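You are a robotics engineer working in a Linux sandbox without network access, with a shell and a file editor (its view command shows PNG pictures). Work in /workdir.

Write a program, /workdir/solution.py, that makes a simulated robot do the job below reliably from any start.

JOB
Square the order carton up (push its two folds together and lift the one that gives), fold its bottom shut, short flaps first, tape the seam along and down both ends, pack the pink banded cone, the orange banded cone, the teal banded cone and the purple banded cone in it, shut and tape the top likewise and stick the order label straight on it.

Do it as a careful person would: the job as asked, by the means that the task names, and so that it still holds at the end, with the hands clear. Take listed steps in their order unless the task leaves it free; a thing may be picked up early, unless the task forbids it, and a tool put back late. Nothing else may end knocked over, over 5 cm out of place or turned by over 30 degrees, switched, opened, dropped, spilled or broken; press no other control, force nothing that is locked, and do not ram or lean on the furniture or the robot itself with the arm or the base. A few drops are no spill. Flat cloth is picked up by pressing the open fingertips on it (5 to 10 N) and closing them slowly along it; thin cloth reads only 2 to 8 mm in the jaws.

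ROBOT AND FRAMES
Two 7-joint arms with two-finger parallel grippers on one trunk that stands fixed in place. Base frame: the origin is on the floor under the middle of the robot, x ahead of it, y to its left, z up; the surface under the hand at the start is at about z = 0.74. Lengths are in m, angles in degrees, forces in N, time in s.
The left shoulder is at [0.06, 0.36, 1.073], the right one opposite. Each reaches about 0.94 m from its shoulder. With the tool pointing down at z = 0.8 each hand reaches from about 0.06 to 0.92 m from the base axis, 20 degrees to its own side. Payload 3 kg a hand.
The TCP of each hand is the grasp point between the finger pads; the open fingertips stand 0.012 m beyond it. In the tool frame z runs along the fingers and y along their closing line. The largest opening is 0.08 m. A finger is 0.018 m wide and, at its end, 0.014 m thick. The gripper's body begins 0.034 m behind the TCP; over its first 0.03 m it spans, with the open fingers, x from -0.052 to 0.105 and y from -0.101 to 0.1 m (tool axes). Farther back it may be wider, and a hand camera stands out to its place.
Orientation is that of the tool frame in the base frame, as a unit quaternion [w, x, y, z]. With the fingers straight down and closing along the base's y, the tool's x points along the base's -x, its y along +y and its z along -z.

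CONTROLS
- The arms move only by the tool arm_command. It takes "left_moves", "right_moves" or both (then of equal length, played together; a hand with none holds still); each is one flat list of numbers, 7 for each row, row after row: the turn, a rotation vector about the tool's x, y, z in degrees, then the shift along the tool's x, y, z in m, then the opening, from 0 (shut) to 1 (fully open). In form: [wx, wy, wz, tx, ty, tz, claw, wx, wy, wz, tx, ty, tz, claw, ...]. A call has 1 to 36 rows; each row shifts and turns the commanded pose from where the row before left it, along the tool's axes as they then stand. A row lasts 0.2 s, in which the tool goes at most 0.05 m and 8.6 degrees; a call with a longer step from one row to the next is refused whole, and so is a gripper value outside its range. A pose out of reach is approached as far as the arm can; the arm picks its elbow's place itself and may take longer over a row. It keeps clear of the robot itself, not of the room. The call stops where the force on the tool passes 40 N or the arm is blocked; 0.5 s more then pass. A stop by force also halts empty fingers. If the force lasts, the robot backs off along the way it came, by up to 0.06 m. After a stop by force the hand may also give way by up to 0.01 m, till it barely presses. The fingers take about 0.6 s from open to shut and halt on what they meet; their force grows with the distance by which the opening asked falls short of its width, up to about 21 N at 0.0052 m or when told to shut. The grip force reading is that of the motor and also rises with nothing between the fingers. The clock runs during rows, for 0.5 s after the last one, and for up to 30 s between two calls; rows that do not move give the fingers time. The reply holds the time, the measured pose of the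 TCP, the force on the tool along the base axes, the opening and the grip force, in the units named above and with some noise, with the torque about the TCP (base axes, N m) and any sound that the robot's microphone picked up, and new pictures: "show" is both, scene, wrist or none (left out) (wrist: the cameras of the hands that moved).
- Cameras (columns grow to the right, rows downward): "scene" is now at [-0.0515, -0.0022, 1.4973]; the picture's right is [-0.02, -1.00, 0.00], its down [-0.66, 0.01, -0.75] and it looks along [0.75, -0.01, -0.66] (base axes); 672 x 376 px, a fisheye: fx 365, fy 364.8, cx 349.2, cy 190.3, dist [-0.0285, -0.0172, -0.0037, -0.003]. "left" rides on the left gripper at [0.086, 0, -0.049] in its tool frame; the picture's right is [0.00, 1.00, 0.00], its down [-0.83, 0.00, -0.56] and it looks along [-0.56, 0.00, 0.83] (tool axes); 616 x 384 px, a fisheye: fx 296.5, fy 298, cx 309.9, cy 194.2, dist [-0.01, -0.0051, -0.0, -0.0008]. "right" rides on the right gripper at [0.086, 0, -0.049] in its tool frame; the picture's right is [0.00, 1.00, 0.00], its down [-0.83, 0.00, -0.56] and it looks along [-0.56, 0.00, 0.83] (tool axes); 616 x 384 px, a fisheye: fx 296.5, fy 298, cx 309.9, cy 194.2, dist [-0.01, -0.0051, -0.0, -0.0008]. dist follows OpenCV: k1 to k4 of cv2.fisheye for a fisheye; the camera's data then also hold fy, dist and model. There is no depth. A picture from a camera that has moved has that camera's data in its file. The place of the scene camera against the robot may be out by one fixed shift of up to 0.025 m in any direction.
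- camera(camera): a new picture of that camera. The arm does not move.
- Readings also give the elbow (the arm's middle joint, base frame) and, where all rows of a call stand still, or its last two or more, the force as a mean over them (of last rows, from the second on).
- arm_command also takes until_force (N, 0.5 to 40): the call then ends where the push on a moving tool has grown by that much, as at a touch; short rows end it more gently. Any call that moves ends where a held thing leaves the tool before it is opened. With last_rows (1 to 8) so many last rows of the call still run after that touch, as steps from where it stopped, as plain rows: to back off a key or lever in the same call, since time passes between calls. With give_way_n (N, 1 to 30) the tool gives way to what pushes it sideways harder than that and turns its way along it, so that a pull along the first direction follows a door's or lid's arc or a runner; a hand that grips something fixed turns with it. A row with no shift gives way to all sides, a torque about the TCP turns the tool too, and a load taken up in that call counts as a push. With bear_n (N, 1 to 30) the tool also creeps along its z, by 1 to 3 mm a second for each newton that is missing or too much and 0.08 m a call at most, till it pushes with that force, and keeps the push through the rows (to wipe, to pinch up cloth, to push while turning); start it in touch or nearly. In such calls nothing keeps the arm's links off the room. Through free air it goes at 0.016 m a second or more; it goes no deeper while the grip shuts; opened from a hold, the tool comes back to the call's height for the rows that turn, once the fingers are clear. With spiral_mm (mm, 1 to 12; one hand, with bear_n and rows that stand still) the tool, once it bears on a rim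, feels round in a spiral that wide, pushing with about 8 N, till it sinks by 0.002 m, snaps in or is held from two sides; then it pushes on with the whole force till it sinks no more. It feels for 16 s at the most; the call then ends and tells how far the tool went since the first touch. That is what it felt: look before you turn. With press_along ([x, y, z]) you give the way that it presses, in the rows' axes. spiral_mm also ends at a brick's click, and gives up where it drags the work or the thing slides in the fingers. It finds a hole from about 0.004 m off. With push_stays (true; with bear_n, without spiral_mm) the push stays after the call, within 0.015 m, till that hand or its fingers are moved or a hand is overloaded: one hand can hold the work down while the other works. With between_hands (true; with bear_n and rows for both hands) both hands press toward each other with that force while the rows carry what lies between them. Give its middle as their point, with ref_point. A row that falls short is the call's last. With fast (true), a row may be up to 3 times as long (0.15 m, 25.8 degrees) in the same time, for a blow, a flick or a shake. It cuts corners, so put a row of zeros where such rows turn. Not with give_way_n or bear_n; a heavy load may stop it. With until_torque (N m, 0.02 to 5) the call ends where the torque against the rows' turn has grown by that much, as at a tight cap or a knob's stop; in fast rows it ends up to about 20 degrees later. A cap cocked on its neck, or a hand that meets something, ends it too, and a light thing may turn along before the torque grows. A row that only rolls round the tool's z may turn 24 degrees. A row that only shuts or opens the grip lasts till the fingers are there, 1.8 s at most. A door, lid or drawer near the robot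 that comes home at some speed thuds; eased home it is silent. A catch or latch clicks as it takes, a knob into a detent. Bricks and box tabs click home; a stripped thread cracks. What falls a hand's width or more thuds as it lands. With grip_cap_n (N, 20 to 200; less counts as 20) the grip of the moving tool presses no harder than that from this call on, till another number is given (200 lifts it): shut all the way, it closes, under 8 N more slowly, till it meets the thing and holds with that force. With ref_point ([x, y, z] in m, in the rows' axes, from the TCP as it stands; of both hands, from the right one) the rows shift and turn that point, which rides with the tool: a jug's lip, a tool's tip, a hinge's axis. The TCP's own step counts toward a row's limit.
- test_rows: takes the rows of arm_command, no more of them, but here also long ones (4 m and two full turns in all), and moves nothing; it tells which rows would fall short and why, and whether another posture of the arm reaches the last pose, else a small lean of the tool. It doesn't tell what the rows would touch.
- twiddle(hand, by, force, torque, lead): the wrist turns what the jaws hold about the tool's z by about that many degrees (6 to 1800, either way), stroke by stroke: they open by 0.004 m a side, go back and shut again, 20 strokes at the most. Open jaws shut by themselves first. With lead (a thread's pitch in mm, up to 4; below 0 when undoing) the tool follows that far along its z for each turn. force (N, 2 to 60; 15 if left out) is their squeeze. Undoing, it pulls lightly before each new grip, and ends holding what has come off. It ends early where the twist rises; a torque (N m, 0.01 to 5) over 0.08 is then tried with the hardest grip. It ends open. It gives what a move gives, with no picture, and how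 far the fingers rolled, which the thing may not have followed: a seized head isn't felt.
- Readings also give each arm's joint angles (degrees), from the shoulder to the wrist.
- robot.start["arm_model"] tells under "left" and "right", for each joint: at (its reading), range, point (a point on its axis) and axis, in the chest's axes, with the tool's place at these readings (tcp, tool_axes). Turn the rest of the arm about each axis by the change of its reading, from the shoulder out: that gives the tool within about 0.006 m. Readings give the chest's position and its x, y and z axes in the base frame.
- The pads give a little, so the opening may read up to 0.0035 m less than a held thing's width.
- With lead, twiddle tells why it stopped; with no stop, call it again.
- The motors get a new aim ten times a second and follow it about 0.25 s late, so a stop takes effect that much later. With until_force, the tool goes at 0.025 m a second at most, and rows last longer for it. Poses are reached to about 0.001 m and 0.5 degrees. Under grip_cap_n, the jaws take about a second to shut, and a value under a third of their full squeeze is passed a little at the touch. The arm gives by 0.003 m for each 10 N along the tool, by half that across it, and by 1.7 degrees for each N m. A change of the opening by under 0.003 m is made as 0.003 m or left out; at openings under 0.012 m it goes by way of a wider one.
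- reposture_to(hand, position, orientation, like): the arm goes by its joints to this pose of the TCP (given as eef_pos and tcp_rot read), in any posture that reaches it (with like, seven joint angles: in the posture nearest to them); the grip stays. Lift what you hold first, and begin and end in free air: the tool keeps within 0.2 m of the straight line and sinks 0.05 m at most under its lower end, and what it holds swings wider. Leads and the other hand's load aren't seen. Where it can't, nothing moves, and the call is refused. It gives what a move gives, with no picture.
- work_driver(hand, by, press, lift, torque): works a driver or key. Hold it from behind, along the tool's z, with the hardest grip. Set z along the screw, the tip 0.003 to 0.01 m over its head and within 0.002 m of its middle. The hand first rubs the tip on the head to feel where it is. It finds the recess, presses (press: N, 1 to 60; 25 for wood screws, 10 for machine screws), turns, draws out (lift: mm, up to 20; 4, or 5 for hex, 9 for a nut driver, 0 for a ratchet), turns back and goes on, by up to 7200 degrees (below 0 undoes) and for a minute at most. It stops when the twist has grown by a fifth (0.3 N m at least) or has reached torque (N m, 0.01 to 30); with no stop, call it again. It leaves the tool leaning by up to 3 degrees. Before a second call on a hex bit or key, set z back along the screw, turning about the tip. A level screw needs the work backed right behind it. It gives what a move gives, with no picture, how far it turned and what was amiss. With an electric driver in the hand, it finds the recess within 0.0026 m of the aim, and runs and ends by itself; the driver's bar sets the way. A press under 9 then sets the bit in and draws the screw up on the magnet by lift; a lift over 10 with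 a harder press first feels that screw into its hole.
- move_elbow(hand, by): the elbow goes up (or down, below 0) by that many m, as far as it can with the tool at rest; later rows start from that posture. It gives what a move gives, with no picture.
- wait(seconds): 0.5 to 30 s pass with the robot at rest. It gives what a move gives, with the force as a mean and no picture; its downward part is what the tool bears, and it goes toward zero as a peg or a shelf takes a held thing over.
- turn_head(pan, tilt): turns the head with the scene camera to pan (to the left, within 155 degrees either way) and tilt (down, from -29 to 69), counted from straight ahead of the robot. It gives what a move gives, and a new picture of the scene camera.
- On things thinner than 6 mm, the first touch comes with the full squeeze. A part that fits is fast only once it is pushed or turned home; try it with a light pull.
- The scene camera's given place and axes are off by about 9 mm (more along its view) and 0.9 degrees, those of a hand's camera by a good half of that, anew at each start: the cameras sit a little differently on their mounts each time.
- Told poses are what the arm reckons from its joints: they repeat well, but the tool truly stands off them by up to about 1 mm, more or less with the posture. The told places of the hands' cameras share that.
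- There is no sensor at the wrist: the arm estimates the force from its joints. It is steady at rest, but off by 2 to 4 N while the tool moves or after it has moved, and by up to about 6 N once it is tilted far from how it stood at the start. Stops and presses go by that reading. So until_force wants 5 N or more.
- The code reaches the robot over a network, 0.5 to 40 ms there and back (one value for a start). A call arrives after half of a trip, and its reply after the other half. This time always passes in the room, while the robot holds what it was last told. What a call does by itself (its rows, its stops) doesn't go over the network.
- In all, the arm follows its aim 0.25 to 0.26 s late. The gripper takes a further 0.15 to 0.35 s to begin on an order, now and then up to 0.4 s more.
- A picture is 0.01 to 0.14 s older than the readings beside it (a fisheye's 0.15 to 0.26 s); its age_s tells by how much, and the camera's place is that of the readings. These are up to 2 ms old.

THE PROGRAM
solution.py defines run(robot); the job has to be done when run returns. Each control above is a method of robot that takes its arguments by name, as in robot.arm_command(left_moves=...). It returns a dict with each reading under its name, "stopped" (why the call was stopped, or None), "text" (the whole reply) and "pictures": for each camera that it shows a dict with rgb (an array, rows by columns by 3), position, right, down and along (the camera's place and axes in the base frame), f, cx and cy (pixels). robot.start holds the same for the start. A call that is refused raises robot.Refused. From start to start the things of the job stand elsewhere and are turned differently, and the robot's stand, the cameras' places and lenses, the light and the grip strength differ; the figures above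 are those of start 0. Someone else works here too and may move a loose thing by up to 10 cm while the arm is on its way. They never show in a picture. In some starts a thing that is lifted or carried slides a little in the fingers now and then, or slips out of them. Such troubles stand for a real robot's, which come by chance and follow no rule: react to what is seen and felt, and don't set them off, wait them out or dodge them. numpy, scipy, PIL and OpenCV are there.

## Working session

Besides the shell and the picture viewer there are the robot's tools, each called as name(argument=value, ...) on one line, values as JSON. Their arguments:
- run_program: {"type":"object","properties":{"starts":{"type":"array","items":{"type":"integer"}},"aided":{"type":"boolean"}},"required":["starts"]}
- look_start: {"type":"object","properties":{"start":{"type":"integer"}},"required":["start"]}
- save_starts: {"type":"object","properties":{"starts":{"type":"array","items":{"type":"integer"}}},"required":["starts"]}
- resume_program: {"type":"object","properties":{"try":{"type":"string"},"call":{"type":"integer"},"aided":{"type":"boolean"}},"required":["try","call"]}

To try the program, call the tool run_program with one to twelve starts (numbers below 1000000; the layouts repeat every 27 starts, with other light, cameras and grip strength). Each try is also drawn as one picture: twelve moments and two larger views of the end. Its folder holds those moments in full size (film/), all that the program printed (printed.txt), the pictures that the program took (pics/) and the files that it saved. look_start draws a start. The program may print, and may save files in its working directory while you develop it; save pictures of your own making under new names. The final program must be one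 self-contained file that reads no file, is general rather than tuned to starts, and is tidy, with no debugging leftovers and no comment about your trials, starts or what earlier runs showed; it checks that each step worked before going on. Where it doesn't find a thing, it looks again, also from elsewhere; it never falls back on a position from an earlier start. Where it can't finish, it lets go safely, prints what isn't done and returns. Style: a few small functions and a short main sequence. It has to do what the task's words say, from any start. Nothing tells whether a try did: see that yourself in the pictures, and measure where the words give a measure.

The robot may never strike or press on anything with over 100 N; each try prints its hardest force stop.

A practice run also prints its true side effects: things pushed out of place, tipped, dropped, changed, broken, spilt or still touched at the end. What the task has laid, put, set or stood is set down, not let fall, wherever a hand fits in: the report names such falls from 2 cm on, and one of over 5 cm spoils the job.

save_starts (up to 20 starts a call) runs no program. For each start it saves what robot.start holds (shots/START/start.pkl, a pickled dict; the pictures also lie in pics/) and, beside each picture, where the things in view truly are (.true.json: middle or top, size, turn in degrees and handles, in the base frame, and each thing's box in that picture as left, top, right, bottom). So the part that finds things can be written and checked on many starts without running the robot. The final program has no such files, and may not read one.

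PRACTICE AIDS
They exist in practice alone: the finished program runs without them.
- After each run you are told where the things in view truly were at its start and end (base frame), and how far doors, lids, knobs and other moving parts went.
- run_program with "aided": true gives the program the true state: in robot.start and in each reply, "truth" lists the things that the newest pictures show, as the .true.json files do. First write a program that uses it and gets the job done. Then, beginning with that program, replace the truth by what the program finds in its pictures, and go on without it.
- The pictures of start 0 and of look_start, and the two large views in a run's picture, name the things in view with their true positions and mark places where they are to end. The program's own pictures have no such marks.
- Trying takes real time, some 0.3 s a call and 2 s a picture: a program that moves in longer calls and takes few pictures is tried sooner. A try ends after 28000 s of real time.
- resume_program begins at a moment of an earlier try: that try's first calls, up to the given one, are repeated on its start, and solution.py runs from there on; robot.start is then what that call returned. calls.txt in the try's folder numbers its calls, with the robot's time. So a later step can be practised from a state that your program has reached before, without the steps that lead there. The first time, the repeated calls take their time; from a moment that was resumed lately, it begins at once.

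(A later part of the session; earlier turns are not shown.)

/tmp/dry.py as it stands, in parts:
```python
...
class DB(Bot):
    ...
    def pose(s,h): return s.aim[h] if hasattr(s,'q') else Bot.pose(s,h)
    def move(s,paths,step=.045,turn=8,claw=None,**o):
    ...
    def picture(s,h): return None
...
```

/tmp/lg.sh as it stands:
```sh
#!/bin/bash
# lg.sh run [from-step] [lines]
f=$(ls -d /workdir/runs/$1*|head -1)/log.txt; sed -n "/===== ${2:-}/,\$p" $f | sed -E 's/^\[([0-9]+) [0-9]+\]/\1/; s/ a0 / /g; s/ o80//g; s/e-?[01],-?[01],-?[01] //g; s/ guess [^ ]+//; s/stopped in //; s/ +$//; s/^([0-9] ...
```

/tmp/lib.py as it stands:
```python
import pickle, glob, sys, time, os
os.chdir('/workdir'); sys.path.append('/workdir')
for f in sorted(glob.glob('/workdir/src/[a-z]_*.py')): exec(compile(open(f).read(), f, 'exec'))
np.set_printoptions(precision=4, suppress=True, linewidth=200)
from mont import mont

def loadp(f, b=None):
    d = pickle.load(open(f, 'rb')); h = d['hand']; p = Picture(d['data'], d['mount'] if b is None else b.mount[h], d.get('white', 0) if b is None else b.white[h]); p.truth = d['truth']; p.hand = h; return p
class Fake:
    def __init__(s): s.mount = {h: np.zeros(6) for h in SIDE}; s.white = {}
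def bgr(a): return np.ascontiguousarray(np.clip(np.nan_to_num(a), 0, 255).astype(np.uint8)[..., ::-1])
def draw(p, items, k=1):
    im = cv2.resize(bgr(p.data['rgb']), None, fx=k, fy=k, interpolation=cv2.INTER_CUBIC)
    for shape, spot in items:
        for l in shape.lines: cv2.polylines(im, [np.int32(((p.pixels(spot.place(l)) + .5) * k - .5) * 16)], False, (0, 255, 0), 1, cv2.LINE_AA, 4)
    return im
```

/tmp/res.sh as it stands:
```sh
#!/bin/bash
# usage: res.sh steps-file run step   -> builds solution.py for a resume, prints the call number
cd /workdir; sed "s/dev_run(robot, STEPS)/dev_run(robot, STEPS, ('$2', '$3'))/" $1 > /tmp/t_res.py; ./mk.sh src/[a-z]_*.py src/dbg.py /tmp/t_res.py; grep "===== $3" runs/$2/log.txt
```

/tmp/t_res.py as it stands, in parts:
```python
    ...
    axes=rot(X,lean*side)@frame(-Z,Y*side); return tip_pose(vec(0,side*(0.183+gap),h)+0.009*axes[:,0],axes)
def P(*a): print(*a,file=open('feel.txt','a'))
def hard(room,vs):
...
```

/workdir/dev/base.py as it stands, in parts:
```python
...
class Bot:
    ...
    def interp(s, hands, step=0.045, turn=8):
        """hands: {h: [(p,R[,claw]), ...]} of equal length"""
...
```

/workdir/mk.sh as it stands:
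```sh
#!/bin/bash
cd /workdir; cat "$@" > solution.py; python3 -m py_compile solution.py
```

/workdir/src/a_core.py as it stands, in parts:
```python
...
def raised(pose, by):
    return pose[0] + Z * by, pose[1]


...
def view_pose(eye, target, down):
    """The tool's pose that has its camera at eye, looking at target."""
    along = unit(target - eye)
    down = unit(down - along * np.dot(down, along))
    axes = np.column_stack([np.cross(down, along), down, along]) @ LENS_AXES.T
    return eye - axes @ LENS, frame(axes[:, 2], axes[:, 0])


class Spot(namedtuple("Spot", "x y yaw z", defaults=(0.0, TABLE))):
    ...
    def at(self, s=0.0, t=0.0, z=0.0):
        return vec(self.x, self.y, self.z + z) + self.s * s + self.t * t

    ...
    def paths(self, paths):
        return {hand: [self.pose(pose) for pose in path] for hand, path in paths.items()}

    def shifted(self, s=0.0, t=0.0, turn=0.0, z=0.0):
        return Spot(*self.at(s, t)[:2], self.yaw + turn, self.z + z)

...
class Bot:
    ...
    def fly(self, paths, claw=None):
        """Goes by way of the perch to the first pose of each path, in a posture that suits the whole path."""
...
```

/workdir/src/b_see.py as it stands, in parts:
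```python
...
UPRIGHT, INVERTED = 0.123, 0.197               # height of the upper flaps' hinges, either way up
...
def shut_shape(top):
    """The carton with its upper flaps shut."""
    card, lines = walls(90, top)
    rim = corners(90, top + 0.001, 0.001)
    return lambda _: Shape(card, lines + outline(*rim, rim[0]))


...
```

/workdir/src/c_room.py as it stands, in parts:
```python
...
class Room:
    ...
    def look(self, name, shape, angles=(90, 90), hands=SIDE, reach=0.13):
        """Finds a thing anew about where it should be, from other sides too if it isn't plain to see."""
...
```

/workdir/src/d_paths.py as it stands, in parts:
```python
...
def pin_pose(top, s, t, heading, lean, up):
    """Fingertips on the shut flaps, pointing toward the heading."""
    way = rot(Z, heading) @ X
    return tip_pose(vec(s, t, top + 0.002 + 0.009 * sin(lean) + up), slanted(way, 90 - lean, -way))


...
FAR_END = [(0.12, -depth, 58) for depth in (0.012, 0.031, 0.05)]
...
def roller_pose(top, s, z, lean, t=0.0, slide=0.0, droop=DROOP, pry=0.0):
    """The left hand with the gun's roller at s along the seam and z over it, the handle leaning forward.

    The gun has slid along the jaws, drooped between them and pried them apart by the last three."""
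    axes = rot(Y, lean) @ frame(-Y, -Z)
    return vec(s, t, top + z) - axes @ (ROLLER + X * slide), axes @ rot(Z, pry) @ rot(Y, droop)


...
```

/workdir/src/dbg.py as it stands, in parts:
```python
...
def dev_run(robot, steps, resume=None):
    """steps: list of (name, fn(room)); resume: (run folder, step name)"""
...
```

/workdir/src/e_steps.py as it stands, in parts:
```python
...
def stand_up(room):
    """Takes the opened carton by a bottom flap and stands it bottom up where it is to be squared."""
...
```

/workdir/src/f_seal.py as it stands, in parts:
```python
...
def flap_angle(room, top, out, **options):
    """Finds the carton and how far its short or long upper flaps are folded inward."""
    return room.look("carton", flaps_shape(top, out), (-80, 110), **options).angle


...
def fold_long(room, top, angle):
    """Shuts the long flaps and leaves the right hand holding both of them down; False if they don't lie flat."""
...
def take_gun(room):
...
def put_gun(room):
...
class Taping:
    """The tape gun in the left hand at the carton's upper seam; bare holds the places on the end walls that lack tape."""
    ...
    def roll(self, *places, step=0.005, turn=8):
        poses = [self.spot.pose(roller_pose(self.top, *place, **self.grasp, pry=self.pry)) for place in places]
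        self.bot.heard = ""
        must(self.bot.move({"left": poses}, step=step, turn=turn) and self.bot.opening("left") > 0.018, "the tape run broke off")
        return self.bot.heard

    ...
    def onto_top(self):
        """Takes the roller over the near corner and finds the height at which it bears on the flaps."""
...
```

run_program(starts=[101,102,103], aided=true)

```text
start 101: the program ran to its end; ended at 265 s after 161 calls; force stops 0; side effects: order carton back is still touched; picture: runs/071_start101/film.png
truly, at the start (base frame, m): pink banded cone middle [0.502, -0.121, 0.787], turned -145.0 degrees; order carton inside top [0.454, 0.202, 0.818], turned -76.0 degrees; orange banded cone middle [0.49, -0.202, 0.787], turned 15.0 degrees; teal banded cone middle [0.394, -0.083, 0.787], turned 59.0 degrees; purple banded cone middle [0.563, -0.231, 0.787], turned -97.0 degrees; order label middle [0.658, -0.116, 0.815], turned -76.0 degrees; order carton left wall middle [0.499, 0.245, 0.748], turned to 2.0 degrees (shut 90.0, open 0.0); order carton left top flap middle [0.591, 0.269, 0.748], turned to 0.0 degrees (shut 90.0, open 0.0); order carton front top flap middle [0.603, 0.241, 0.742], turned to 0.0 degrees (shut 90.0, open 0.0); order carton left bottom flap middle [0.407, 0.222, 0.748], turned to 0.0 degrees (shut 90.0, open 0.0); order carton back wall middle [0.544, 0.071, 0.751], turned to 178.0 degrees (shut 90.0, open 0.0); order carton front bottom flap middle [0.411, 0.192, 0.742], turned to 0.0 degrees (shut 90.0, open 0.0); label feeder middle [0.683, -0.109, 0.777], turned -76.0 degrees; order carton back top flap middle [0.64, 0.095, 0.751], turned to 0.0 degrees (shut 90.0, open 0.0); order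 carton back bottom flap middle [0.448, 0.046, 0.751], turned to 0.0 degrees (shut 90.0, open 0.0); order carton right wall middle [0.552, 0.042, 0.744], turned to 2.0 degrees (shut 90.0, open 0.0)
truly, at the end (base frame, m): pink banded cone middle [0.557, -0.571, 0.787], turned -145.0 degrees; order carton inside top [0.391, 0.142, 0.818], turned -77.0 degrees; orange banded cone middle [0.516, -0.472, 0.787], turned 14.0 degrees; teal banded cone middle [0.627, -0.472, 0.787], turned 60.0 degrees; purple banded cone middle [0.406, -0.47, 0.787], turned -97.0 degrees; order label middle [0.658, -0.116, 0.815], turned -76.0 degrees; order carton back wall middle [0.478, 0.008, 0.751], turned to 178.0 degrees (shut 90.0, open 0.0); order carton right wall middle [0.485, -0.021, 0.744], turned to 2.0 degrees (shut 90.0, open 0.0); order carton back top flap middle [0.574, 0.031, 0.751], turned to -0.9 degrees (shut 90.0, open 0.0); order carton back bottom flap middle [0.382, -0.014, 0.751], turned to 0.0 degrees (shut 90.0, open 0.0); order carton left wall middle [0.437, 0.184, 0.748], turned to 2.0 degrees (shut 90.0, open 0.0); order carton front top flap middle [0.54, 0.177, 0.742], turned to 0.1 degrees (shut 90.0, open 0.0); order carton front bottom flap middle [0.348, 0.132, 0.742], turned to 0.1 degrees (shut 90.0, open 0.0); order carton left top flap middle [0.53, 0.205, 0.748], turned to 0.0 degrees (shut 90.0, open 0.0); order carton left bottom flap middle [0.345, 0.162, 0.748], turned to 0.0 degrees (shut 90.0, open 0.0); label feeder middle [0.683, -0.109, 0.777], turned -76.0 degrees
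truly, parts that move: order carton left wall turns from 90 (shut) to 0 (open) degrees: 2 at the start, 2 to 2 on the way, 2 at the end; order carton left top flap turns from 90 (shut) to 0 (open) degrees: 0 at the start, 0 to 0 on the way, 0 at the end; order carton front top flap turns from 90 (shut) to 0 (open) degrees: 0 at the start, 0 to 0.1 on the way, 0.1 at the end; order carton left bottom flap turns from 90 (shut) to 0 (open) degrees: 0 at the start, 0 to 0 on the way, 0 at the end; order carton back wall turns from 90 (shut) to 0 (open) degrees: 178 at the start, 178 to 178 on the way, 178 at the end; order carton front bottom flap turns from 90 (shut) to 0 (open) degrees: 0 at the start, 0 to 0.1 on the way, 0.1 at the end; order carton back top flap turns from 90 (shut) to 0 (open) degrees: 0 at the start, -1.2 to 0 on the way, -0.9 at the end; order carton back bottom flap turns from 90 (shut) to 0 (open) degrees: 0 at the start, 0 to 0 on the way, 0 at the end
FAILED open Failed('the flat carton could not be slid into the open')

start 102: the program ran to its end; ended at 1279 s after 752 calls; force stops 3, the hardest at 40 N; side effects: none; picture: runs/071_start102/film.png
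truly, at the start (base frame, m): pink banded cone middle [0.405, -0.046, 0.787], turned 34.0 degrees; order carton inside top [0.528, 0.203, 0.819], turned -77.0 degrees; orange banded cone middle [0.43, -0.168, 0.787], turned 174.0 degrees; teal banded cone middle [0.486, -0.083, 0.787], turned 156.0 degrees; purple banded cone middle [0.667, -0.254, 0.787], turned -117.0 degrees; order label middle [0.693, -0.098, 0.815], turned -80.0 degrees; order carton left wall middle [0.575, 0.245, 0.748], turned to 2.0 degrees (shut 90.0, open 0.0); order carton left top flap middle [0.667, 0.266, 0.748], turned to 0.0 degrees (shut 90.0, open 0.0); red tape gun middle [0.606, 0.437, 0.769], turned 4.0 degrees; order carton front top flap middle [0.678, 0.238, 0.742], turned to -0.0 degrees (shut 90.0, open 0.0); order carton left bottom flap middle [0.482, 0.223, 0.748], turned to 0.0 degrees (shut 90.0, open 0.0); order carton front bottom flap middle [0.485, 0.193, 0.742], turned to -0.0 degrees (shut 90.0, open 0.0); order carton back wall middle [0.616, 0.069, 0.751], turned to 178.0 degrees (shut 90.0, open 0.0); order carton back top flap middle [0.712, 0.092, 0.751], turned to 0.0 degrees (shut 90.0, open 0.0); order carton back bottom flap middle [0.52, 0.047, 0.751], turned to 0.0 degrees (shut 90.0, open 0.0); order carton right wall middle [0.623, 0.04, 0.744], turned to 2.0 degrees (shut 90.0, open 0.0)
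truly, at the end (base frame, m): order carton middle [0.461, 0.116, 0.802], turned 9.0 degrees; order label middle [0.483, 0.006, 0.865], turned -81.0 degrees; order carton front top flap middle [0.466, 0.078, 0.863], turned to 90.3 degrees (shut 90.0, open 0.0); order carton right top flap middle [0.538, 0.051, 0.859], turned to 90.0 degrees (shut 90.0, open 0.0); order carton left top flap middle [0.403, 0.028, 0.859], turned to 90.0 degrees (shut 90.0, open 0.0); order carton back top flap middle [0.475, 0.001, 0.863], turned to 90.2 degrees (shut 90.0, open 0.0); order carton back wall middle [0.481, -0.037, 0.802], turned to 88.7 degrees (shut 90.0, open 0.0)
truly, parts that move: order carton left wall turns from 90 (shut) to 0 (open) degrees: 2 at the start, 2 to 135 on the way, 91.3 at the end; order carton left top flap turns from 90 (shut) to 0 (open) degrees: 0 at the start, -23.1 to 90.7 on the way, 90 at the end; order carton front top flap turns from 90 (shut) to 0 (open) degrees: -0 at the start, -49 to 90.4 on the way, 90.3 at the end; order carton left bottom flap turns from 90 (shut) to 0 (open) degrees: 0 at the start, 0 to 99.9 on the way, 89.7 at the end; order carton front bottom flap turns from 90 (shut) to 0 (open) degrees: -0 at the start, -1.4 to 90.3 on the way, 90 at the end; order carton back wall turns from 90 (shut) to 0 (open) degrees: 178 at the start, 45 to 178 on the way, 88.7 at the end; order carton back top flap turns from 90 (shut) to 0 (open) degrees: 0 at the start, -48.2 to 90.4 on the way, 90.2 at the end; order carton back bottom flap turns from 90 (shut) to 0 (open) degrees: 0 at the start, -16.6 to 90.3 on the way, 90 at the end
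again the carton would not open
again the carton would not stay square
again the short flaps would not stay folded
again the carton could not be brought to a good place
again the seam could not be taped
again the seam could not be taped
again the short flaps would not stay folded
again the carton could not be brought to a good place

start 103: the program ran to its end; ended at 274 s after 167 calls; force stops 1, the hardest at 40 N; side effects: order carton back is still touched; order carton back bottom is still touched; picture: runs/071_start103/film.png
truly, at the start (base frame, m): pink banded cone middle [0.479, -0.284, 0.787], turned -75.0 degrees; order carton inside top [0.538, 0.113, 0.818], turned -88.0 degrees; orange banded cone middle [0.443, -0.189, 0.787], turned 71.0 degrees; teal banded cone middle [0.77, 0.071, 0.787], turned -177.0 degrees; purple banded cone middle [0.43, -0.1, 0.787], turned -58.0 degrees; order label middle [0.642, -0.22, 0.815], turned -114.0 degrees; label feeder middle [0.666, -0.231, 0.777], turned -114.0 degrees; order carton right bottom flap middle [0.504, -0.069, 0.744], turned to -0.0 degrees (shut 90.0, open 0.0); order carton left wall middle [0.591, 0.145, 0.748], turned to 2.0 degrees (shut 90.0, open 0.0); order carton back bottom flap middle [0.499, -0.039, 0.751], turned to 0.0 degrees (shut 90.0, open 0.0); order carton left bottom flap middle [0.496, 0.141, 0.748], turned to 0.0 degrees (shut 90.0, open 0.0); order carton right wall middle [0.599, -0.065, 0.744], turned to 2.0 degrees (shut 90.0, open 0.0); red tape gun middle [0.637, 0.325, 0.769], turned -3.0 degrees; order carton left top flap middle [0.686, 0.149, 0.748], turned to 0.0 degrees (shut 90.0, open 0.0); order carton back wall middle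 [0.598, -0.035, 0.751], turned to 178.0 degrees (shut 90.0, open 0.0); order carton front bottom flap middle [0.493, 0.111, 0.742], turned to 0.0 degrees (shut 90.0, open 0.0)
truly, at the end (base frame, m): pink banded cone middle [0.523, -0.469, 0.787], turned -75.0 degrees; order carton inside top [0.472, 0.063, 0.818], turned -77.0 degrees; orange banded cone middle [0.633, -0.469, 0.787], turned 71.0 degrees; teal banded cone middle [0.564, -0.571, 0.787], turned -178.0 degrees; purple banded cone middle [0.443, -0.54, 0.787], turned -58.0 degrees; order label middle [0.642, -0.221, 0.815], turned -114.0 degrees; order carton back wall middle [0.56, -0.071, 0.751], turned to 178.0 degrees (shut 90.0, open 0.0); order carton back bottom flap middle [0.463, -0.093, 0.75], turned to 0.4 degrees (shut 90.0, open 0.0); order carton front bottom flap middle [0.429, 0.053, 0.742], turned to 0.1 degrees (shut 90.0, open 0.0); order carton left wall middle [0.519, 0.105, 0.748], turned to 2.0 degrees (shut 90.0, open 0.0); order carton left bottom flap middle [0.426, 0.083, 0.748], turned to 0.2 degrees (shut 90.0, open 0.0); order carton back top flap middle [0.656, -0.048, 0.751], turned to -0.7 degrees (shut 90.0, open 0.0); order carton front top flap middle [0.622, 0.098, 0.742], turned to 0.1 degrees (shut 90.0, open 0.0); order carton left top flap middle [0.611, 0.126, 0.748], turned to 0.0 degrees (shut 90.0, open 0.0); label feeder middle [0.666, -0.231, 0.777], turned -114.0 degrees; red tape gun middle [0.637, 0.325, 0.769], turned -3.0 degrees
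truly, parts that move: order carton right bottom flap turns from 90 (shut) to 0 (open) degrees: -0 at the start, -0 to -0 on the way, -0 at the end; order carton left wall turns from 90 (shut) to 0 (open) degrees: 2 at the start, 2 to 2 on the way, 2 at the end; order carton back bottom flap turns from 90 (shut) to 0 (open) degrees: 0 at the start, 0 to 0.4 on the way, 0.4 at the end; order carton left bottom flap turns from 90 (shut) to 0 (open) degrees: 0 at the start, 0 to 0.2 on the way, 0.2 at the end; order carton right wall turns from 90 (shut) to 0 (open) degrees: 2 at the start, 2 to 2 on the way, 2 at the end; order carton left top flap turns from 90 (shut) to 0 (open) degrees: 0 at the start, 0 to 0 on the way, 0 at the end; order carton back wall turns from 90 (shut) to 0 (open) degrees: 178 at the start, 178 to 178 on the way, 178 at the end; order carton front bottom flap turns from 90 (shut) to 0 (open) degrees: 0 at the start, 0 to 0.1 on the way, 0.1 at the end
FAILED open Failed('the flat carton could not be slid into the open')
```

```bash
cd /workdir; for s in 101 103; do /tmp/lg.sh 071_start$s open 130 | cut -c1-130 | grep -v 'press' | head -14; done; cat > /tmp/ev.sh <<'EOF'
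#!/bin/bash
# ev.sh run [from]: only the events
/tmp/lg.sh $1 "${2:-}" 2000 | grep -E "=====|AGAIN|STOP|!q|REFUSED|swing|Failed|Error|slip|${3:-zzz}" | grep -vE "put_cone.*changed by|stand_up.*changed by" | cut -c1-${W:-150}
EOF
chmod +x /tmp/ev.sh; /tmp/ev.sh 071_start102
```

```text
===== open after call 71
  fit slide_flat/look [11, 12] card 524,148,14.2 a90 c1.00 s0.58 true 526,144,104.5 lw=2
  plan open_out/slide_flat 464,89,-38.1 cost 0.74 here 3.24
83 open_out/slide_flat | l 524,149,769 F0,2,1
86 open_out/slide_flat | l 467,90,765 e3,0,4 F4,4,9
  fit slide_flat/look [13, 14] card 486,115,1.8 a90 c1.00 s0.60 true ? lw=2
  plan open_out/slide_flat 471,72,-34.5 cost 0.45 here 5.77
98 open_out/slide_flat | l 486,115,769 F1,1,2
101 open_out/slide_flat | l 472,72,765 e1,1,3 F2,6,9
  fit slide_flat/look [15, 16] card 469,97,5.5 a90 c0.99 s0.51 true ? lw=2
  plan open_out/slide_flat 468,57,-33.5 cost 0.44 here 13.63
113 open_out/slide_flat | l 469,97,769 F0,2,2
116 open_out/slide_flat | l 469,58,765 e1,1,4 F-1,6,13
  fit slide_flat/look [17, 18] card 463,85,6.5 a90 c0.89 s0.39 true ? lw=2
===== open after call 71
  fit slide_flat/look [11, 12] card 594,41,2.5 a90 c1.00 s0.58 true ? bw=178 lw=2
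  plan open_out/slide_flat 520,18,-50.0 cost 1.56 here 5.91
83 open_out/slide_flat | l 594,42,769 F0,1,-1
88 open_out/slide_flat | l 523,17,765 e3,-1,5 F5,0,8
  fit slide_flat/look [13, 14] card 544,39,-10.0 a90 c1.00 s0.57 true ? lw=2
  plan open_out/slide_flat 508,-19,-36.9 cost 0.60 here 6.77
100 open_out/slide_flat | l 544,39,770 F-1,1,-1
103 open_out/slide_flat | l 509,-19,765 e1,1,4 F2,6,10
  fit slide_flat/look [15, 16] card 511,12,3.1 a90 c1.00 s0.56 true ? lw=2
  plan open_out/slide_flat 508,-7,-46.6 cost 0.89 here 6.18
115 open_out/slide_flat | l 511,12,769 F-2,2,0
119 open_out/slide_flat | l 509,-6,764 e1,1,4 a1 F1,6,10
  fit slide_flat/look [17, 18] card 465,52,-84.6 a90 c0.83 s0.35 true ? lw=2
===== find after call 0
===== bench after call 19
===== open after call 71
124 open_out | l 585,260,753 e-3,-12,3 F-1,1,1 | r 425,-72,872 e5,10,0 F-1,0,0 STOP row 2 (left hand): the force on the tool passed its limit a
AGAIN the carton would not open
146 open_out | l 583,259,753 e-7,-18,3 F1,0,1 !q8,33,2,127,12,22,-116 | r 429,-62,873 e7,14,0 F0,-2,1 !q20,9,18,142,-6,30,-21 STOP row 2 (left hand): 
===== stand after call 154
===== square after call 164
AGAIN the carton would not stay square
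===== short after call 191
AGAIN the short flaps would not stay folded
AGAIN the carton could not be brought to a good place
===== bottom after call 237
  slip 0.2 mm -1.7 deg
  slip 12.7 mm 26.4 deg
AGAIN the seam could not be taped
  slip 0.4 mm -2.1 deg
  slip 6.8 mm -0.3 deg
AGAIN the seam could not be taped
  slip 0.0 mm -1.2 deg
  slip 1.1 mm -0.0 deg
===== flip after call 505
514 transport | l 496,100,824 e1,9,5 F-2,2,4 | r 506,-83,824 e1,-9,5 F0,0,0 STOP row 1 (right hand): the force on the tool changed by as muc
===== splay after call 531
===== pack after call 549
===== top after call 601
AGAIN the short flaps would not stay folded
  slip 1.2 mm -0.7 deg
  slip 2.3 mm -0.6 deg
===== label after call 700
716 transport | l 459,131,831 e0,8,3 F0,3,4 | r 488,-50,832 e3,-9,4 F0,-1,0 STOP row 1 (left hand): the force on the tool changed by as much
AGAIN the carton could not be brought to a good place
742 stick_label | r 439,-3,877 e1,-1,-28 F-1,-1,0 o0 !q28,14,15,133,-6,33,-52 STOP row 34 (right hand): the force on the tool passed its limit
===== end after call 750
```

View /workdir/runs/071_start102/film.png

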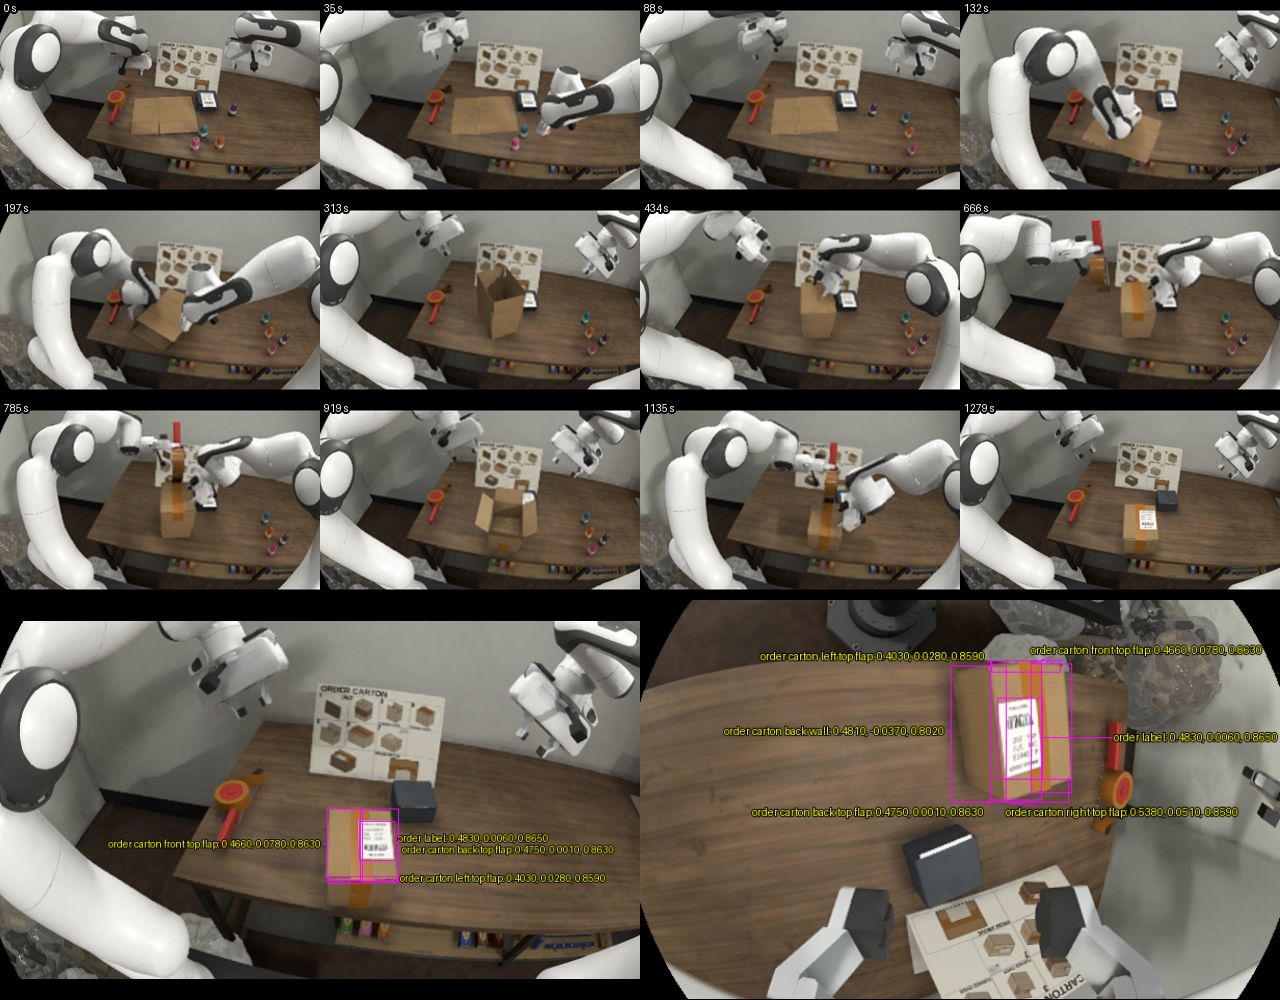

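```bash
cd /workdir; for s in 101 102 103; do ls -l --time-style=+%T runs/071_start$s/st_find.pkl runs/071_start$s/log.txt | awk '{printf $6" "}'; echo; done; /tmp/lg.sh 071_start102 open 60 | grep -E "^1[12][0-9]|^14[0-9]|fit open" | cut -c1-140; /tmp/lg.sh 071_start102 bottom 230 | grep -E "roll|along|onto|slip|fit seal|AGAIN|run_tape" | sed -E 's/^([0-9]+) [a-z_]+\//\1 /; s/heard: //; s/ o2[0-9]//' | cut -c1-95 | head -75
```

```text
23:27:41 23:24:21 
23:39:28 23:24:20 
23:27:39 23:24:21 
115 open_out | l 580,252,770 F-2,2,1 | r 405,-113,781 F-1,1,0
116 open_out | l 580,252,753 e1,0,3 F-3,0,8 | r 406,-113,761 F0,1,0
117 open_out | l 577,246,753 e3,3,3 F3,7,6 | r 410,-103,761 F-1,0,0
118 open_out/press | l 574,240,753 e3,6,3 F5,14,8 | r 412,-100,759 e-2,-5,-2 a1 F-8,-12,0
119 open_out/press | l 574,240,753 e6,12,3 a1 F11,26,5 | r 412,-99,759 e-4,-10,-1 a1 F-14,-26,5
120 open_out/press | l 574,240,753 e6,13,3 a1 F13,28,4 | r 413,-99,759 e-4,-11,-2 a1 F-14,-28,6
121 open_out | l 574,241,753 e4,7,3 a1 F4,16,10 | r 415,-94,801 e-2,-5,0 a1 F-6,-12,-1
122 open_out | l 578,247,756 e6,11,6 a3 F8,24,12 | r 453,-17,896 e-1,-6,2 a1 F-9,-19,10
123 open_out | l 580,251,753 e0,-2,3 F-4,-3,12 | r 429,-64,872 F0,0,-1
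124 open_out | l 585,260,753 e-3,-12,3 F-1,1,1 | r 425,-72,872 e5,10,0 F-1,0,0 STOP row 2 (left hand): the force on the tool passed its limi
  fit open_out/look [17, 18] card 493,74,-25.5 a23 c0.98 s0.61 true 497,78,64.5 bw=157 lw=23 rw=23
140 open_out/press | l 576,248,753 e2,3,3 F1,8,8 | r 417,-87,812 F-1,0,-1
141 open_out/press | l 576,246,753 e3,5,3 F5,11,7 | r 418,-85,813 e-1,-2,0 F-4,-7,2
142 open_out/press | l 576,246,753 e4,6,3 F7,16,7 | r 418,-85,813 e-1,-4,0 F-7,-10,4
143 open_out | l 576,246,753 e3,5,3 F5,14,7 | r 424,-73,839 e-1,-3,0 F-6,-8,4
144 open_out | l 579,252,756 e6,10,6 a3 F10,25,11 | r 454,-11,896 e-2,-5,3 a1 F-11,-20,11
145 open_out | l 581,256,753 e-1,-4,3 F-8,-7,12 | r 430,-59,872 F0,0,-2
146 open_out | l 583,259,753 e-7,-18,3 F1,0,1 !q8,33,2,127,12,22,-116 | r 429,-62,873 e7,14,0 F0,-2,1 !q20,9,18,142,-6,30,-21 STOP row 2 (le
  fit open_out/look [19, 20] card 495,79,-25.7 a25 c0.99 s0.60 true 499,84,64.5 bw=155 lw=25 rw=25
  slip 0.2 mm -1.7 deg
285 roll | l 379,35,1069 F-2,0,-2 T-0.02 O21.9
286 roll | l 392,36,1068 a2 F-7,-2,-2 T-0.77 O22.1  rip
287 roll | l 392,37,1088 a1 F-5,0,-3 T-0.63 O22.1
288 roll | l 393,37,1089 a2 F-6,-1,-2 T-0.71 O22.6
289 roll | l 393,37,1089 a2 F-7,0,-1 T-0.73 O23.0
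290 roll | l 392,37,1089 a2 F-7,-2,-2 T-0.77 O23.4
291 roll | l 392,36,1089 a2 F-5,-3,-2 T-0.73 O24.0
292 roll | l 393,36,1089 a2 F-7,-3,-2 T-0.77 O24.5
293 roll | l 393,36,1089 a2 F-8,-3,-2 T-0.78 O25.0
294 roll | l 392,37,1089 a2 F-6,-3,-3 T-0.73 O25.4
295 roll | l 393,37,1089 a2 F-5,-2,-3 T-0.95 O26.1
296 roll | l 393,36,1088 a2 F-7,-2,-2 T-1.04 O26.6
297 roll | l 392,36,1088 a2 F-6,-2,-2 T-1.12 O27.4
298 roll | l 392,36,1108 a2 F-7,-2,-4 T-1.11 O27.4  rip
299 roll | l 396,39,1138 F-3,-3,-1 T-0.15 O21.9  rip
300 roll | l 414,42,1138 F0,1,-2 T0.05 O21.9
301 press | l 413,42,1136 F0,0,-2
302 press | l 413,42,1135 e0,0,2 a1 F-1,-1,5
303 roll | l 463,52,1140 e0,1,3 F-4,0,5 T-0.06 O21.9  rip
304 run_tape | r 567,5,974 F1,1,-1
305 run_tape | r 566,5,953 e0,0,10 F-6,-2,22
306 roll | l 701,98,1133 e-1,0,2 a1 F-1,1,7 T-0.37 O21.9  rip, rip, rip, rip, rip
307 roll | l 816,122,1056 e0,2,1 F-2,-1,-4 T0.27 O21.9
308 roll | l 808,122,1056 e1,3,1 a1 F0,2,-3 T0.80 O23.5  rip
309 roll | l 808,122,1036 e1,3,0 a1 F2,0,-4 T0.88 O23.5
310 roll | l 808,122,1036 e1,3,0 a1 F2,2,-3 T0.97 O24.2
311 roll | l 808,122,1036 e2,3,0 a1 F4,2,-1 T0.93 O24.5
312 roll | l 809,122,1036 e2,3,1 a2 F5,0,1 T0.96 O25.0
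313 roll | l 809,122,1036 e2,3,1 a2 F3,0,-1 T1.01 O25.6
314 roll | l 809,122,1036 e2,3,1 a2 F3,0,-2 T1.06 O26.2
315 roll | l 809,122,1037 e2,3,1 a2 F4,1,0 T1.05 O26.9
316 roll | l 809,123,1037 e2,4,1 a2 F5,0,-1 T1.13 O27.5
317 roll | l 809,123,1037 e2,3,1 a2 F4,0,0 T1.18 O28.0
318 roll | l 809,123,1037 e2,4,1 a2 F6,1,1 T1.19 O28.8
319 roll | l 810,123,1036 e3,4,1 a2 F7,2,-1 T1.24 O29.3
320 roll | l 809,124,1018 e2,4,1 a2 F6,1,-2 T1.26 O29.3  rip
321 <genexpr>/roll | l 765,114,1053 e2,3,0 a2 F6,-1,-2 o30 T0.98 O29.6  snap
322 roll | l 787,117,1054 e0,2,0 F-1,0,-2 T0.18 O27.5
323 roll | l 508,224,1205 F-1,-2,-3 T0.23 O22.6
  slip 12.7 mm 26.4 deg
  fit seal/look [41, 42] card 556,68,11.5 a90 c0.98 s0.44 true 558,69,11.0 bbf=90 bw=88 fbf=90 
AGAIN the seam could not be taped
  slip 0.4 mm -2.1 deg
380 roll | l 381,35,1069 F-1,1,-3 T0.00 O21.9
381 roll | l 394,37,1068 e-1,-1,-2 a1 F-7,0,-2 T-0.70 O22.1  rip
382 roll | l 394,37,1088 a1 F-7,0,-2 T-0.70 O22.1  rip
383 roll | l 394,37,1109 a1 F-5,1,-3 T-0.73 O22.1  rip
384 roll | l 399,38,1138 F-2,1,-2 T0.03 O21.9
385 roll | l 416,42,1139 F-2,0,0 T0.14 O21.9
386 press | l 417,42,1135 F-2,1,-1
387 press | l 416,42,1132 F-3,1,-2
388 press | l 416,42,1130 F-1,0,3  rip
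389 press | l 417,41,1130 e1,0,3 F-2,1,7
390 roll | l 465,51,1134 e0,-1,3 F-2,0,8 T-0.02 O21.9  rip
391 run_tape | r 568,6,974 a1 F-1,1,1
392 run_tape | r 569,6,953 e0,0,10 F-5,-1,20
393 roll | l 703,100,1128 e0,-1,3 a1 F-2,0,7 T-0.39 O21.9  rip, rip, rip, rip, rip
394 roll | l 818,124,1050 F-1,0,-1 T0.30 O21.9
395 roll | l 811,124,1050 e2,2,1 a1 F3,1,-2 T0.84 O22.4  rip
396 roll | l 811,124,1032 e2,2,1 a1 F4,1,-1 T0.75 O22.6
397 roll | l 811,124,1032 e2,2,1 a1 F5,0,-2 T0.84 O23.0
398 roll | l 811,124,1031 e2,2,1 a2 F3,0,-1 T0.85 O23.5
399 roll | l 811,125,1031 e2,3,1 a1 F5,2,-2 T0.98 O23.8
400 roll | l 811,124,1032 e2,2,1 a1 F6,2,-2 T0.96 O24.5
401 roll | l 811,124,1031 e3,2,1 a2 F5,0,-1 T0.98 O25.0
402 roll | l 811,125,1031 e3,3,1 a2 F6,2,-1 T0.95 O25.4
403 roll | l 811,124,1032 e3,2,1 a2 F6,1,-1 T1.01 O25.9
404 roll | l 812,125,1032 e4,3,1 a2 F7,2,-1 T1.04 O26.6
405 roll | l 812,125,1032 e3,3,1 a2 F7,2,-2 T1.19 O27.2
406 roll | l 812,125,1032 e4,3,1 a2 F5,3,-2 T1.26 O27.8
407 roll | l 812,125,1013 e4,3,1 a2 F7,3,-2 T1.07 O27.8  rip
408 <genexpr>/roll | l 767,115,1048 e3,2,0 a2 F4,2,-4 T1.06 O28.2  snap
409 roll | l 789,118,1048 F0,0,-2 T0.20 O26.9
410 roll | l 510,224,1199 F-2,0,-1 T0.11 O22.4
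```

```bash
cd /workdir; cat /tmp/t3h.py | cut -c1-240; cat /tmp/v2.py | cut -c1-240; /tmp/lg.sh 071_start102 bottom 330 | grep -E "along|onto|roll" | sed -E 's/^([0-9]+) [a-z_]+\//\1 /; s/heard: //; s/ o2[0-9]//' | cut -c1-95 | sed -n '/^4[5-9][0-9]/p' | head -20; /tmp/lg.sh 071_start102 top 330 | grep -E "along|onto|roll" | sed -E 's/^([0-9]+) [a-z_]+\//\1 /; s/heard: //; s/ o2[0-9]//' | cut -c1-95| head -24
```

```text
def setup(room):
    bot=room.bot; room.spots['carton']=Spot(.483,.003,-5.3); bot.claw={'left':0,'right':1}; bot.pinning='right'; NCALL[0]=424
    bot.aim={'left':bot.pose('left'),'right':Spot(.483,.001,-5.6).pose(pin_pose(UPRIGHT,0.045,0,115,30,-0.011))}
    room.spots['gun']=Spot(.694,.389,1.6)
def feel(bot,spot,top,tag=''):
    p,R=bot.pose('left'); h=bot.heard; bot.heard=''
    loc=spot.local(p+R@rot(Y,-28.7)@ROLLER)-Z*top
    print(tag,'%.0f,%.0f'%(loc[0]*1e3,loc[2]*1e3),'F%.0f,%.0f'%(bot.force('left')@spot.s,bot.force('left')[2]),'T%.2f'%(vec(*bot.reply['left_torque'])@spot.t),'o%.1f'%(bot.opening('left')*1e3),'R%.0f,%.0f'%(bot.force('right')@spot.s,bot.for
def s_ends(room):
    bot=room.bot; spot=room.spots['carton']; bot.pinning=None
    for k,(eye,tg,dn) in enumerate(((spot.at(-0.26,0.0,0.22),spot.at(-0.107,0,0.06),-Z),(spot.at(0.21,0.1,0.27),spot.at(0.107,0,0.06),-Z))):
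        bot.fly({'left':view_pose(eye,tg,dn)}); bot.picture('left')
    pickle.dump((tuple(spot),tuple(spot)),open('spots.pkl','wb'))

def tru(bot,spot):
    NCALL[0]+=1; T={t['name']:t for t in bot.robot.camera(camera='scene').get('truth') or []}; out=''
    for n,t in T.items():
        if n=='order carton left wall': out+=' wall%.1f'%(spot.local(t['centre'])[0]*1e3)
        if n in('order carton front top flap','order carton back top flap'): out+=' %s%.0f@%.1f'%(n[13],t['now'],spot.local(t['centre'])[0]*1e3)
    return out
exec(open('/tmp/lib.py').read())
r=glob.glob('runs/%s*'%sys.argv[1])[0]; fs=sorted(glob.glob(r+'/p0*s_ends*.pkl')); ps=[loadp(f) for f in fs]
spot,L=[Spot(*v) for v in pickle.load(open(r+'/spots.pkl','rb'))]
def rect(p,pts): return bgr(cv2.remap(np.asarray(p.data['rgb']),p.pixels(pts),None,cv2.INTER_CUBIC))
o=np.zeros((240,620,3),np.uint8)
for k,s in enumerate((-.108,.108)):
    t,z=np.meshgrid(np.arange(-150,150)/1500,np.arange(210,-30,-1)/1500); im=rect(ps[k],spot.place(np.stack([0*t+s,t*np.sign(s),z],-1)))
    for zz in np.arange(0,.125,.01): cv2.line(im,(0,int((.14-zz)*1500)),(20,int((.14-zz)*1500)),(0,255,0))
    o[:,k*310:k*310+300]=im
cv2.imwrite('v/a.png',o)
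467 roll | l 381,38,1069 F-1,0,-1 T0.04 O21.9
468 roll | l 395,40,1068 a1 F-6,-2,0 T-0.85 O22.1  rip
469 roll | l 395,40,1088 a1 F-6,-2,-3 T-0.59 O22.1  rip
470 roll | l 395,40,1109 a1 F-6,-2,-1 T-0.58 O22.1  rip
471 roll | l 400,41,1139 F0,1,-4 T0.04 O21.9
472 roll | l 417,44,1139 F-2,1,-2 T0.09 O21.9
473 press | l 416,44,1136 F-1,1,-2
474 press | l 417,44,1133 F-1,0,-2
475 press | l 417,45,1130 F-1,1,0  rip
476 press | l 416,44,1130 e0,0,3 F-2,1,4
477 press | l 416,44,1130 e0,0,3 F-1,1,6
478 roll | l 466,54,1134 e0,0,3 F-3,0,6 T0.00 O21.9  rip
481 roll | l 705,101,1128 e0,1,3 a1 F-2,0,7 T-0.41 O21.9  rip, rip, rip, rip, rip
482 roll | l 820,124,1050 e1,2,1 F-2,2,-4 T0.30 O21.9
483 roll | l 812,123,1050 e2,3,1 a1 F4,4,-3 T0.76 O22.6  rip
484 roll | l 812,123,1031 e2,3,1 a1 F4,2,-3 T0.74 O22.6  rip
485 roll | l 811,123,1012 e2,3,1 a1 F3,2,0 T0.77 O22.6  rip
486 <genexpr>/roll | l 767,113,1048 e1,2,1 a1 F2,0,-3 T0.70 O22.9  snap
487 roll | l 790,117,1048 F-1,1,-3 T0.23 O22.9
488 roll | l 513,226,1198 F0,2,0 T0.07 O21.9
663 roll | l 318,13,996 F0,-1,-2 T0.02 O21.9
664 roll | l 332,12,995 a1 F-6,1,-1 T-0.77 O22.2  rip
665 roll | l 332,13,1015 a1 F-6,1,0 T-0.69 O22.2  rip
666 roll | l 332,12,1036 a1 F-4,2,0 T-0.77 O22.2  rip
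667 roll | l 337,12,1065 F0,0,-2 T-0.06 O21.9
668 roll | l 354,13,1066 F-1,1,-1 T0.08 O21.9
669 press | l 354,13,1063 F1,1,-2
670 press | l 354,12,1059 F-1,1,-3
671 press | l 355,13,1057 F0,2,0  rip
672 press | l 355,12,1057 e1,-1,3 F-1,3,6
673 roll | l 404,13,1061 e0,-1,3 F-1,-2,8 T-0.10 O21.9  rip
676 roll | l 648,18,1055 e0,1,3 a1 F-3,0,6 T-0.36 O21.9  rip, rip, rip, rip, rip
677 roll | l 765,21,976 F-4,1,0 T0.33 O21.9
678 roll | l 758,21,977 e2,2,1 a1 F4,0,-2 T0.99 O22.2  rip
679 roll | l 758,21,958 e3,2,1 a1 F3,0,-1 T0.75 O22.2  rip
680 roll | l 758,21,939 e2,2,1 a1 F5,0,1 T0.80 O22.2  rip
681 <genexpr>/roll | l 712,19,975 a1 F3,-1,-1 T0.62 O22.6  snap
682 roll | l 735,19,975 F-1,0,0 T0.17 O22.6
683 roll | l 480,176,1125 F1,-1,-3 T0.27 O21.9
```

```bash
cd /workdir; cat > /tmp/t3.py <<'EOF'
def P(*a): print(*a,file=open('feel.txt','a'))
def s_ends(room):
    bot=room.bot; spot=room.spots['carton']; bot.pinning=None
    for k,(eye,tg,dn) in enumerate(((spot.at(-0.26,0.0,0.29),spot.at(-0.107,0,0.13),-Z),(spot.at(0.21,0.1,0.34),spot.at(0.107,0,0.13),-Z))):
        bot.fly({'left':view_pose(eye,tg,dn)}); bot.picture('left')
    pickle.dump((tuple(spot.shifted(z=.074)),tuple(spot)),open('spots.pkl','wb'))
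def s_x(room):
    top=INVERTED; bot=room.bot; angle=flap_angle(room,top,Y); fold_long(room,top,angle); take_gun(room); spot=room.spots['carton']
    way_in = (-0.02, 0.06, 0, 0.16), (-0.06, 0.04, 0, 0.04), (-0.135, 0.03, -3), (-0.135, -0.057, -3)
    side_pin = [spot.pose(pin_pose(top, 0, -0.058, 90, 38, up)) for up in (0.02, -0.011)]
    bot.fly(spot.paths({"left": [roller_pose(top, *place) for place in (*way_in, (0, 0.01, 15), FAR_END[-1])]}))
    gun=Taping(room,top,set()); gun.roll(*way_in,step=.045); gun.pry=4.5
    P('near',[d for d in range(57,-9,-3) if 'rip' in gun.roll((-.12,-d/1e3,-3))])
    bot.heard=''; gun.onto_top()
    P('top1',[s for s in range(-99,-74,3) if 'rip' in gun.roll((s/1e3,.01,-3+(s+99)/3))])
    bot.move({"right": [raised(bot.aim["right"], 0.025), side_pin[0]]}); bot.move({"right": side_pin[1]}, step=0.01)
    P('top2',[s for s in range(-72,106,4) if 'rip' in gun.roll((s/1e3,.01,np.interp(s,(-75,0,104),(5,12,25))))])
    P('corner',gun.roll((0.118, 0.014, 35), (0.129, 0.008, 47), (0.129, -0.004, 58))); gun.pry=-4.5
    P('far',[d for d in range(4,64,3) if 'rip' in gun.roll((.12,-d/1e3,58))])
    P([gun.roll((0.121, -0.061, lean), turn=3) for lean in (40, 35)])
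    gun.roll((0.145, -0.06, 40)); gun.roll((0.145, 0.05, 25), (0.02, 0.08, 0, 0.16), step=0.02)
    bot.pinning=None; put_gun(room); room.look('carton',shut_shape(top)); s_ends(room)
STEPS=[('bottom',s_x)]
def run(robot): dev_run(robot, STEPS)
EOF
/tmp/res.sh /tmp/t3.py 071_start102 bottom
```

```text
===== bottom after call 237
```

resume_program(try="071_start102", call=237)

```text
start 102: the program ran to its end; ended at 549 s after 141 calls; force stops 3, the hardest at 41 N; side effects: order carton back bottom is still touched; order gun is still touched; picture: runs/072_start102/film.png
truly, at the start (base frame, m): pink banded cone middle [0.405, -0.046, 0.787], turned 34.0 degrees; order carton inside top [0.528, 0.203, 0.819], turned -77.0 degrees; orange banded cone middle [0.43, -0.168, 0.787], turned 174.0 degrees; teal banded cone middle [0.486, -0.083, 0.787], turned 156.0 degrees; purple banded cone middle [0.667, -0.254, 0.787], turned -117.0 degrees; order label middle [0.693, -0.098, 0.815], turned -80.0 degrees; order carton left wall middle [0.575, 0.245, 0.748], turned to 2.0 degrees (shut 90.0, open 0.0); order carton left top flap middle [0.667, 0.266, 0.748], turned to 0.0 degrees (shut 90.0, open 0.0); red tape gun middle [0.606, 0.437, 0.769], turned 4.0 degrees; order carton front top flap middle [0.678, 0.238, 0.742], turned to -0.0 degrees (shut 90.0, open 0.0); order carton left bottom flap middle [0.482, 0.223, 0.748], turned to 0.0 degrees (shut 90.0, open 0.0); order carton front bottom flap middle [0.485, 0.193, 0.742], turned to -0.0 degrees (shut 90.0, open 0.0); order carton back wall middle [0.616, 0.069, 0.751], turned to 178.0 degrees (shut 90.0, open 0.0); order carton back top flap middle [0.712, 0.092,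 0.751], turned to 0.0 degrees (shut 90.0, open 0.0); order carton back bottom flap middle [0.52, 0.047, 0.751], turned to 0.0 degrees (shut 90.0, open 0.0); order carton right wall middle [0.623, 0.04, 0.744], turned to 2.0 degrees (shut 90.0, open 0.0)
truly, at the end (base frame, m): order carton middle [0.533, 0.142, 0.876], turned -168.0 degrees; pink banded cone middle [0.414, -0.469, 0.787], turned 34.0 degrees; order carton inside top [0.55, 0.067, 0.931], turned -168.0 degrees; orange banded cone middle [0.525, -0.47, 0.787], turned 173.0 degrees; teal banded cone middle [0.634, -0.47, 0.787], turned 156.0 degrees; purple banded cone middle [0.484, -0.57, 0.787], turned -117.0 degrees; order label middle [0.693, -0.098, 0.815], turned -80.0 degrees; order carton back bottom flap middle [0.564, 0.031, 0.937], turned to 90.3 degrees (shut 90.0, open 0.0); red tape gun middle [0.781, 0.12, 1.028], turned -166.0 degrees; order carton back wall middle [0.573, -0.006, 0.876], turned to 87.6 degrees (shut 90.0, open 0.0); order carton right bottom flap middle [0.485, 0.055, 0.933], turned to 90.0 degrees (shut 90.0, open 0.0); order carton left bottom flap middle [0.62, 0.081, 0.933], turned to 90.0 degrees (shut 90.0, open 0.0); order carton front bottom flap middle [0.541, 0.105, 0.937], turned to 90.3 degrees (shut 90.0, open 0.0); order carton right wall middle [0.449, 0.045, 0.876], turned to 92.4 degrees (shut 90.0, open 0.0); order carton left wall middle [0.657, 0.091, 0.876], turned to 92.4 degrees (shut 90.0, open 0.0); order carton back top flap middle [0.573, -0.006, 0.778], turned to -0.4 degrees (shut 90.0, open 0.0)
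truly, parts that move: order carton left wall turns from 90 (shut) to 0 (open) degrees: 2 at the start, 2 to 135 on the way, 92.4 at the end; order carton left top flap turns from 90 (shut) to 0 (open) degrees: 0 at the start, -1.4 to 0 on the way, -1.2 at the end; order carton front top flap turns from 90 (shut) to 0 (open) degrees: -0 at the start, -0 to 3 on the way, 3 at the end; order carton left bottom flap turns from 90 (shut) to 0 (open) degrees: 0 at the start, 0 to 99.9 on the way, 90 at the end; order carton front bottom flap turns from 90 (shut) to 0 (open) degrees: -0 at the start, -1.4 to 90.3 on the way, 90.3 at the end; order carton back wall turns from 90 (shut) to 0 (open) degrees: 178 at the start, 45 to 178 on the way, 87.6 at the end; order carton back top flap turns from 90 (shut) to 0 (open) degrees: 0 at the start, -1.3 to 0.2 on the way, -0.4 at the end; order carton back bottom flap turns from 90 (shut) to 0 (open) degrees: 0 at the start, -16.6 to 90.3 on the way, 90.3 at the end
FAILED bottom Failed('the tape run broke off')
```

```bash
cd /workdir; cat runs/072*/feel.txt; grep -E "press" runs/072*/log.txt | cut -c1-120; python3 /tmp/v2.py 072
```

```text
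near [57, 39, 21]
top1 [-84]
top2 [-68, -48, -32, -12, 4, 20, 40, 56, 76, 92]
corner 
[302 477] onto_top/press | l 414,40,1136 e1,0,1 a0 F0,-2,-2 o22 
[303 478] onto_top/press | l 414,40,1133 e0,0,0 a0 F-1,-1,-2 o22 
[304 479] onto_top/press | l 414,40,1130 e0,0,0 a0 F-2,-1,-2 o22 
[305 479] onto_top/press | l 414,40,1129 e0,0,2 a1 F-3,-2,5 o22  heard: rip
Traceback (most recent call last):
  File "/tmp/v2.py", line 3, in <module>
    spot,L=[Spot(*v) for v in pickle.load(open(r+'/spots.pkl','rb'))]
                                          ~~~~^^^^^^^^^^^^^^^^^^^^^
FileNotFoundError: [Errno 2] No such file or directory: 'runs/072_start102/spots.pkl'
```

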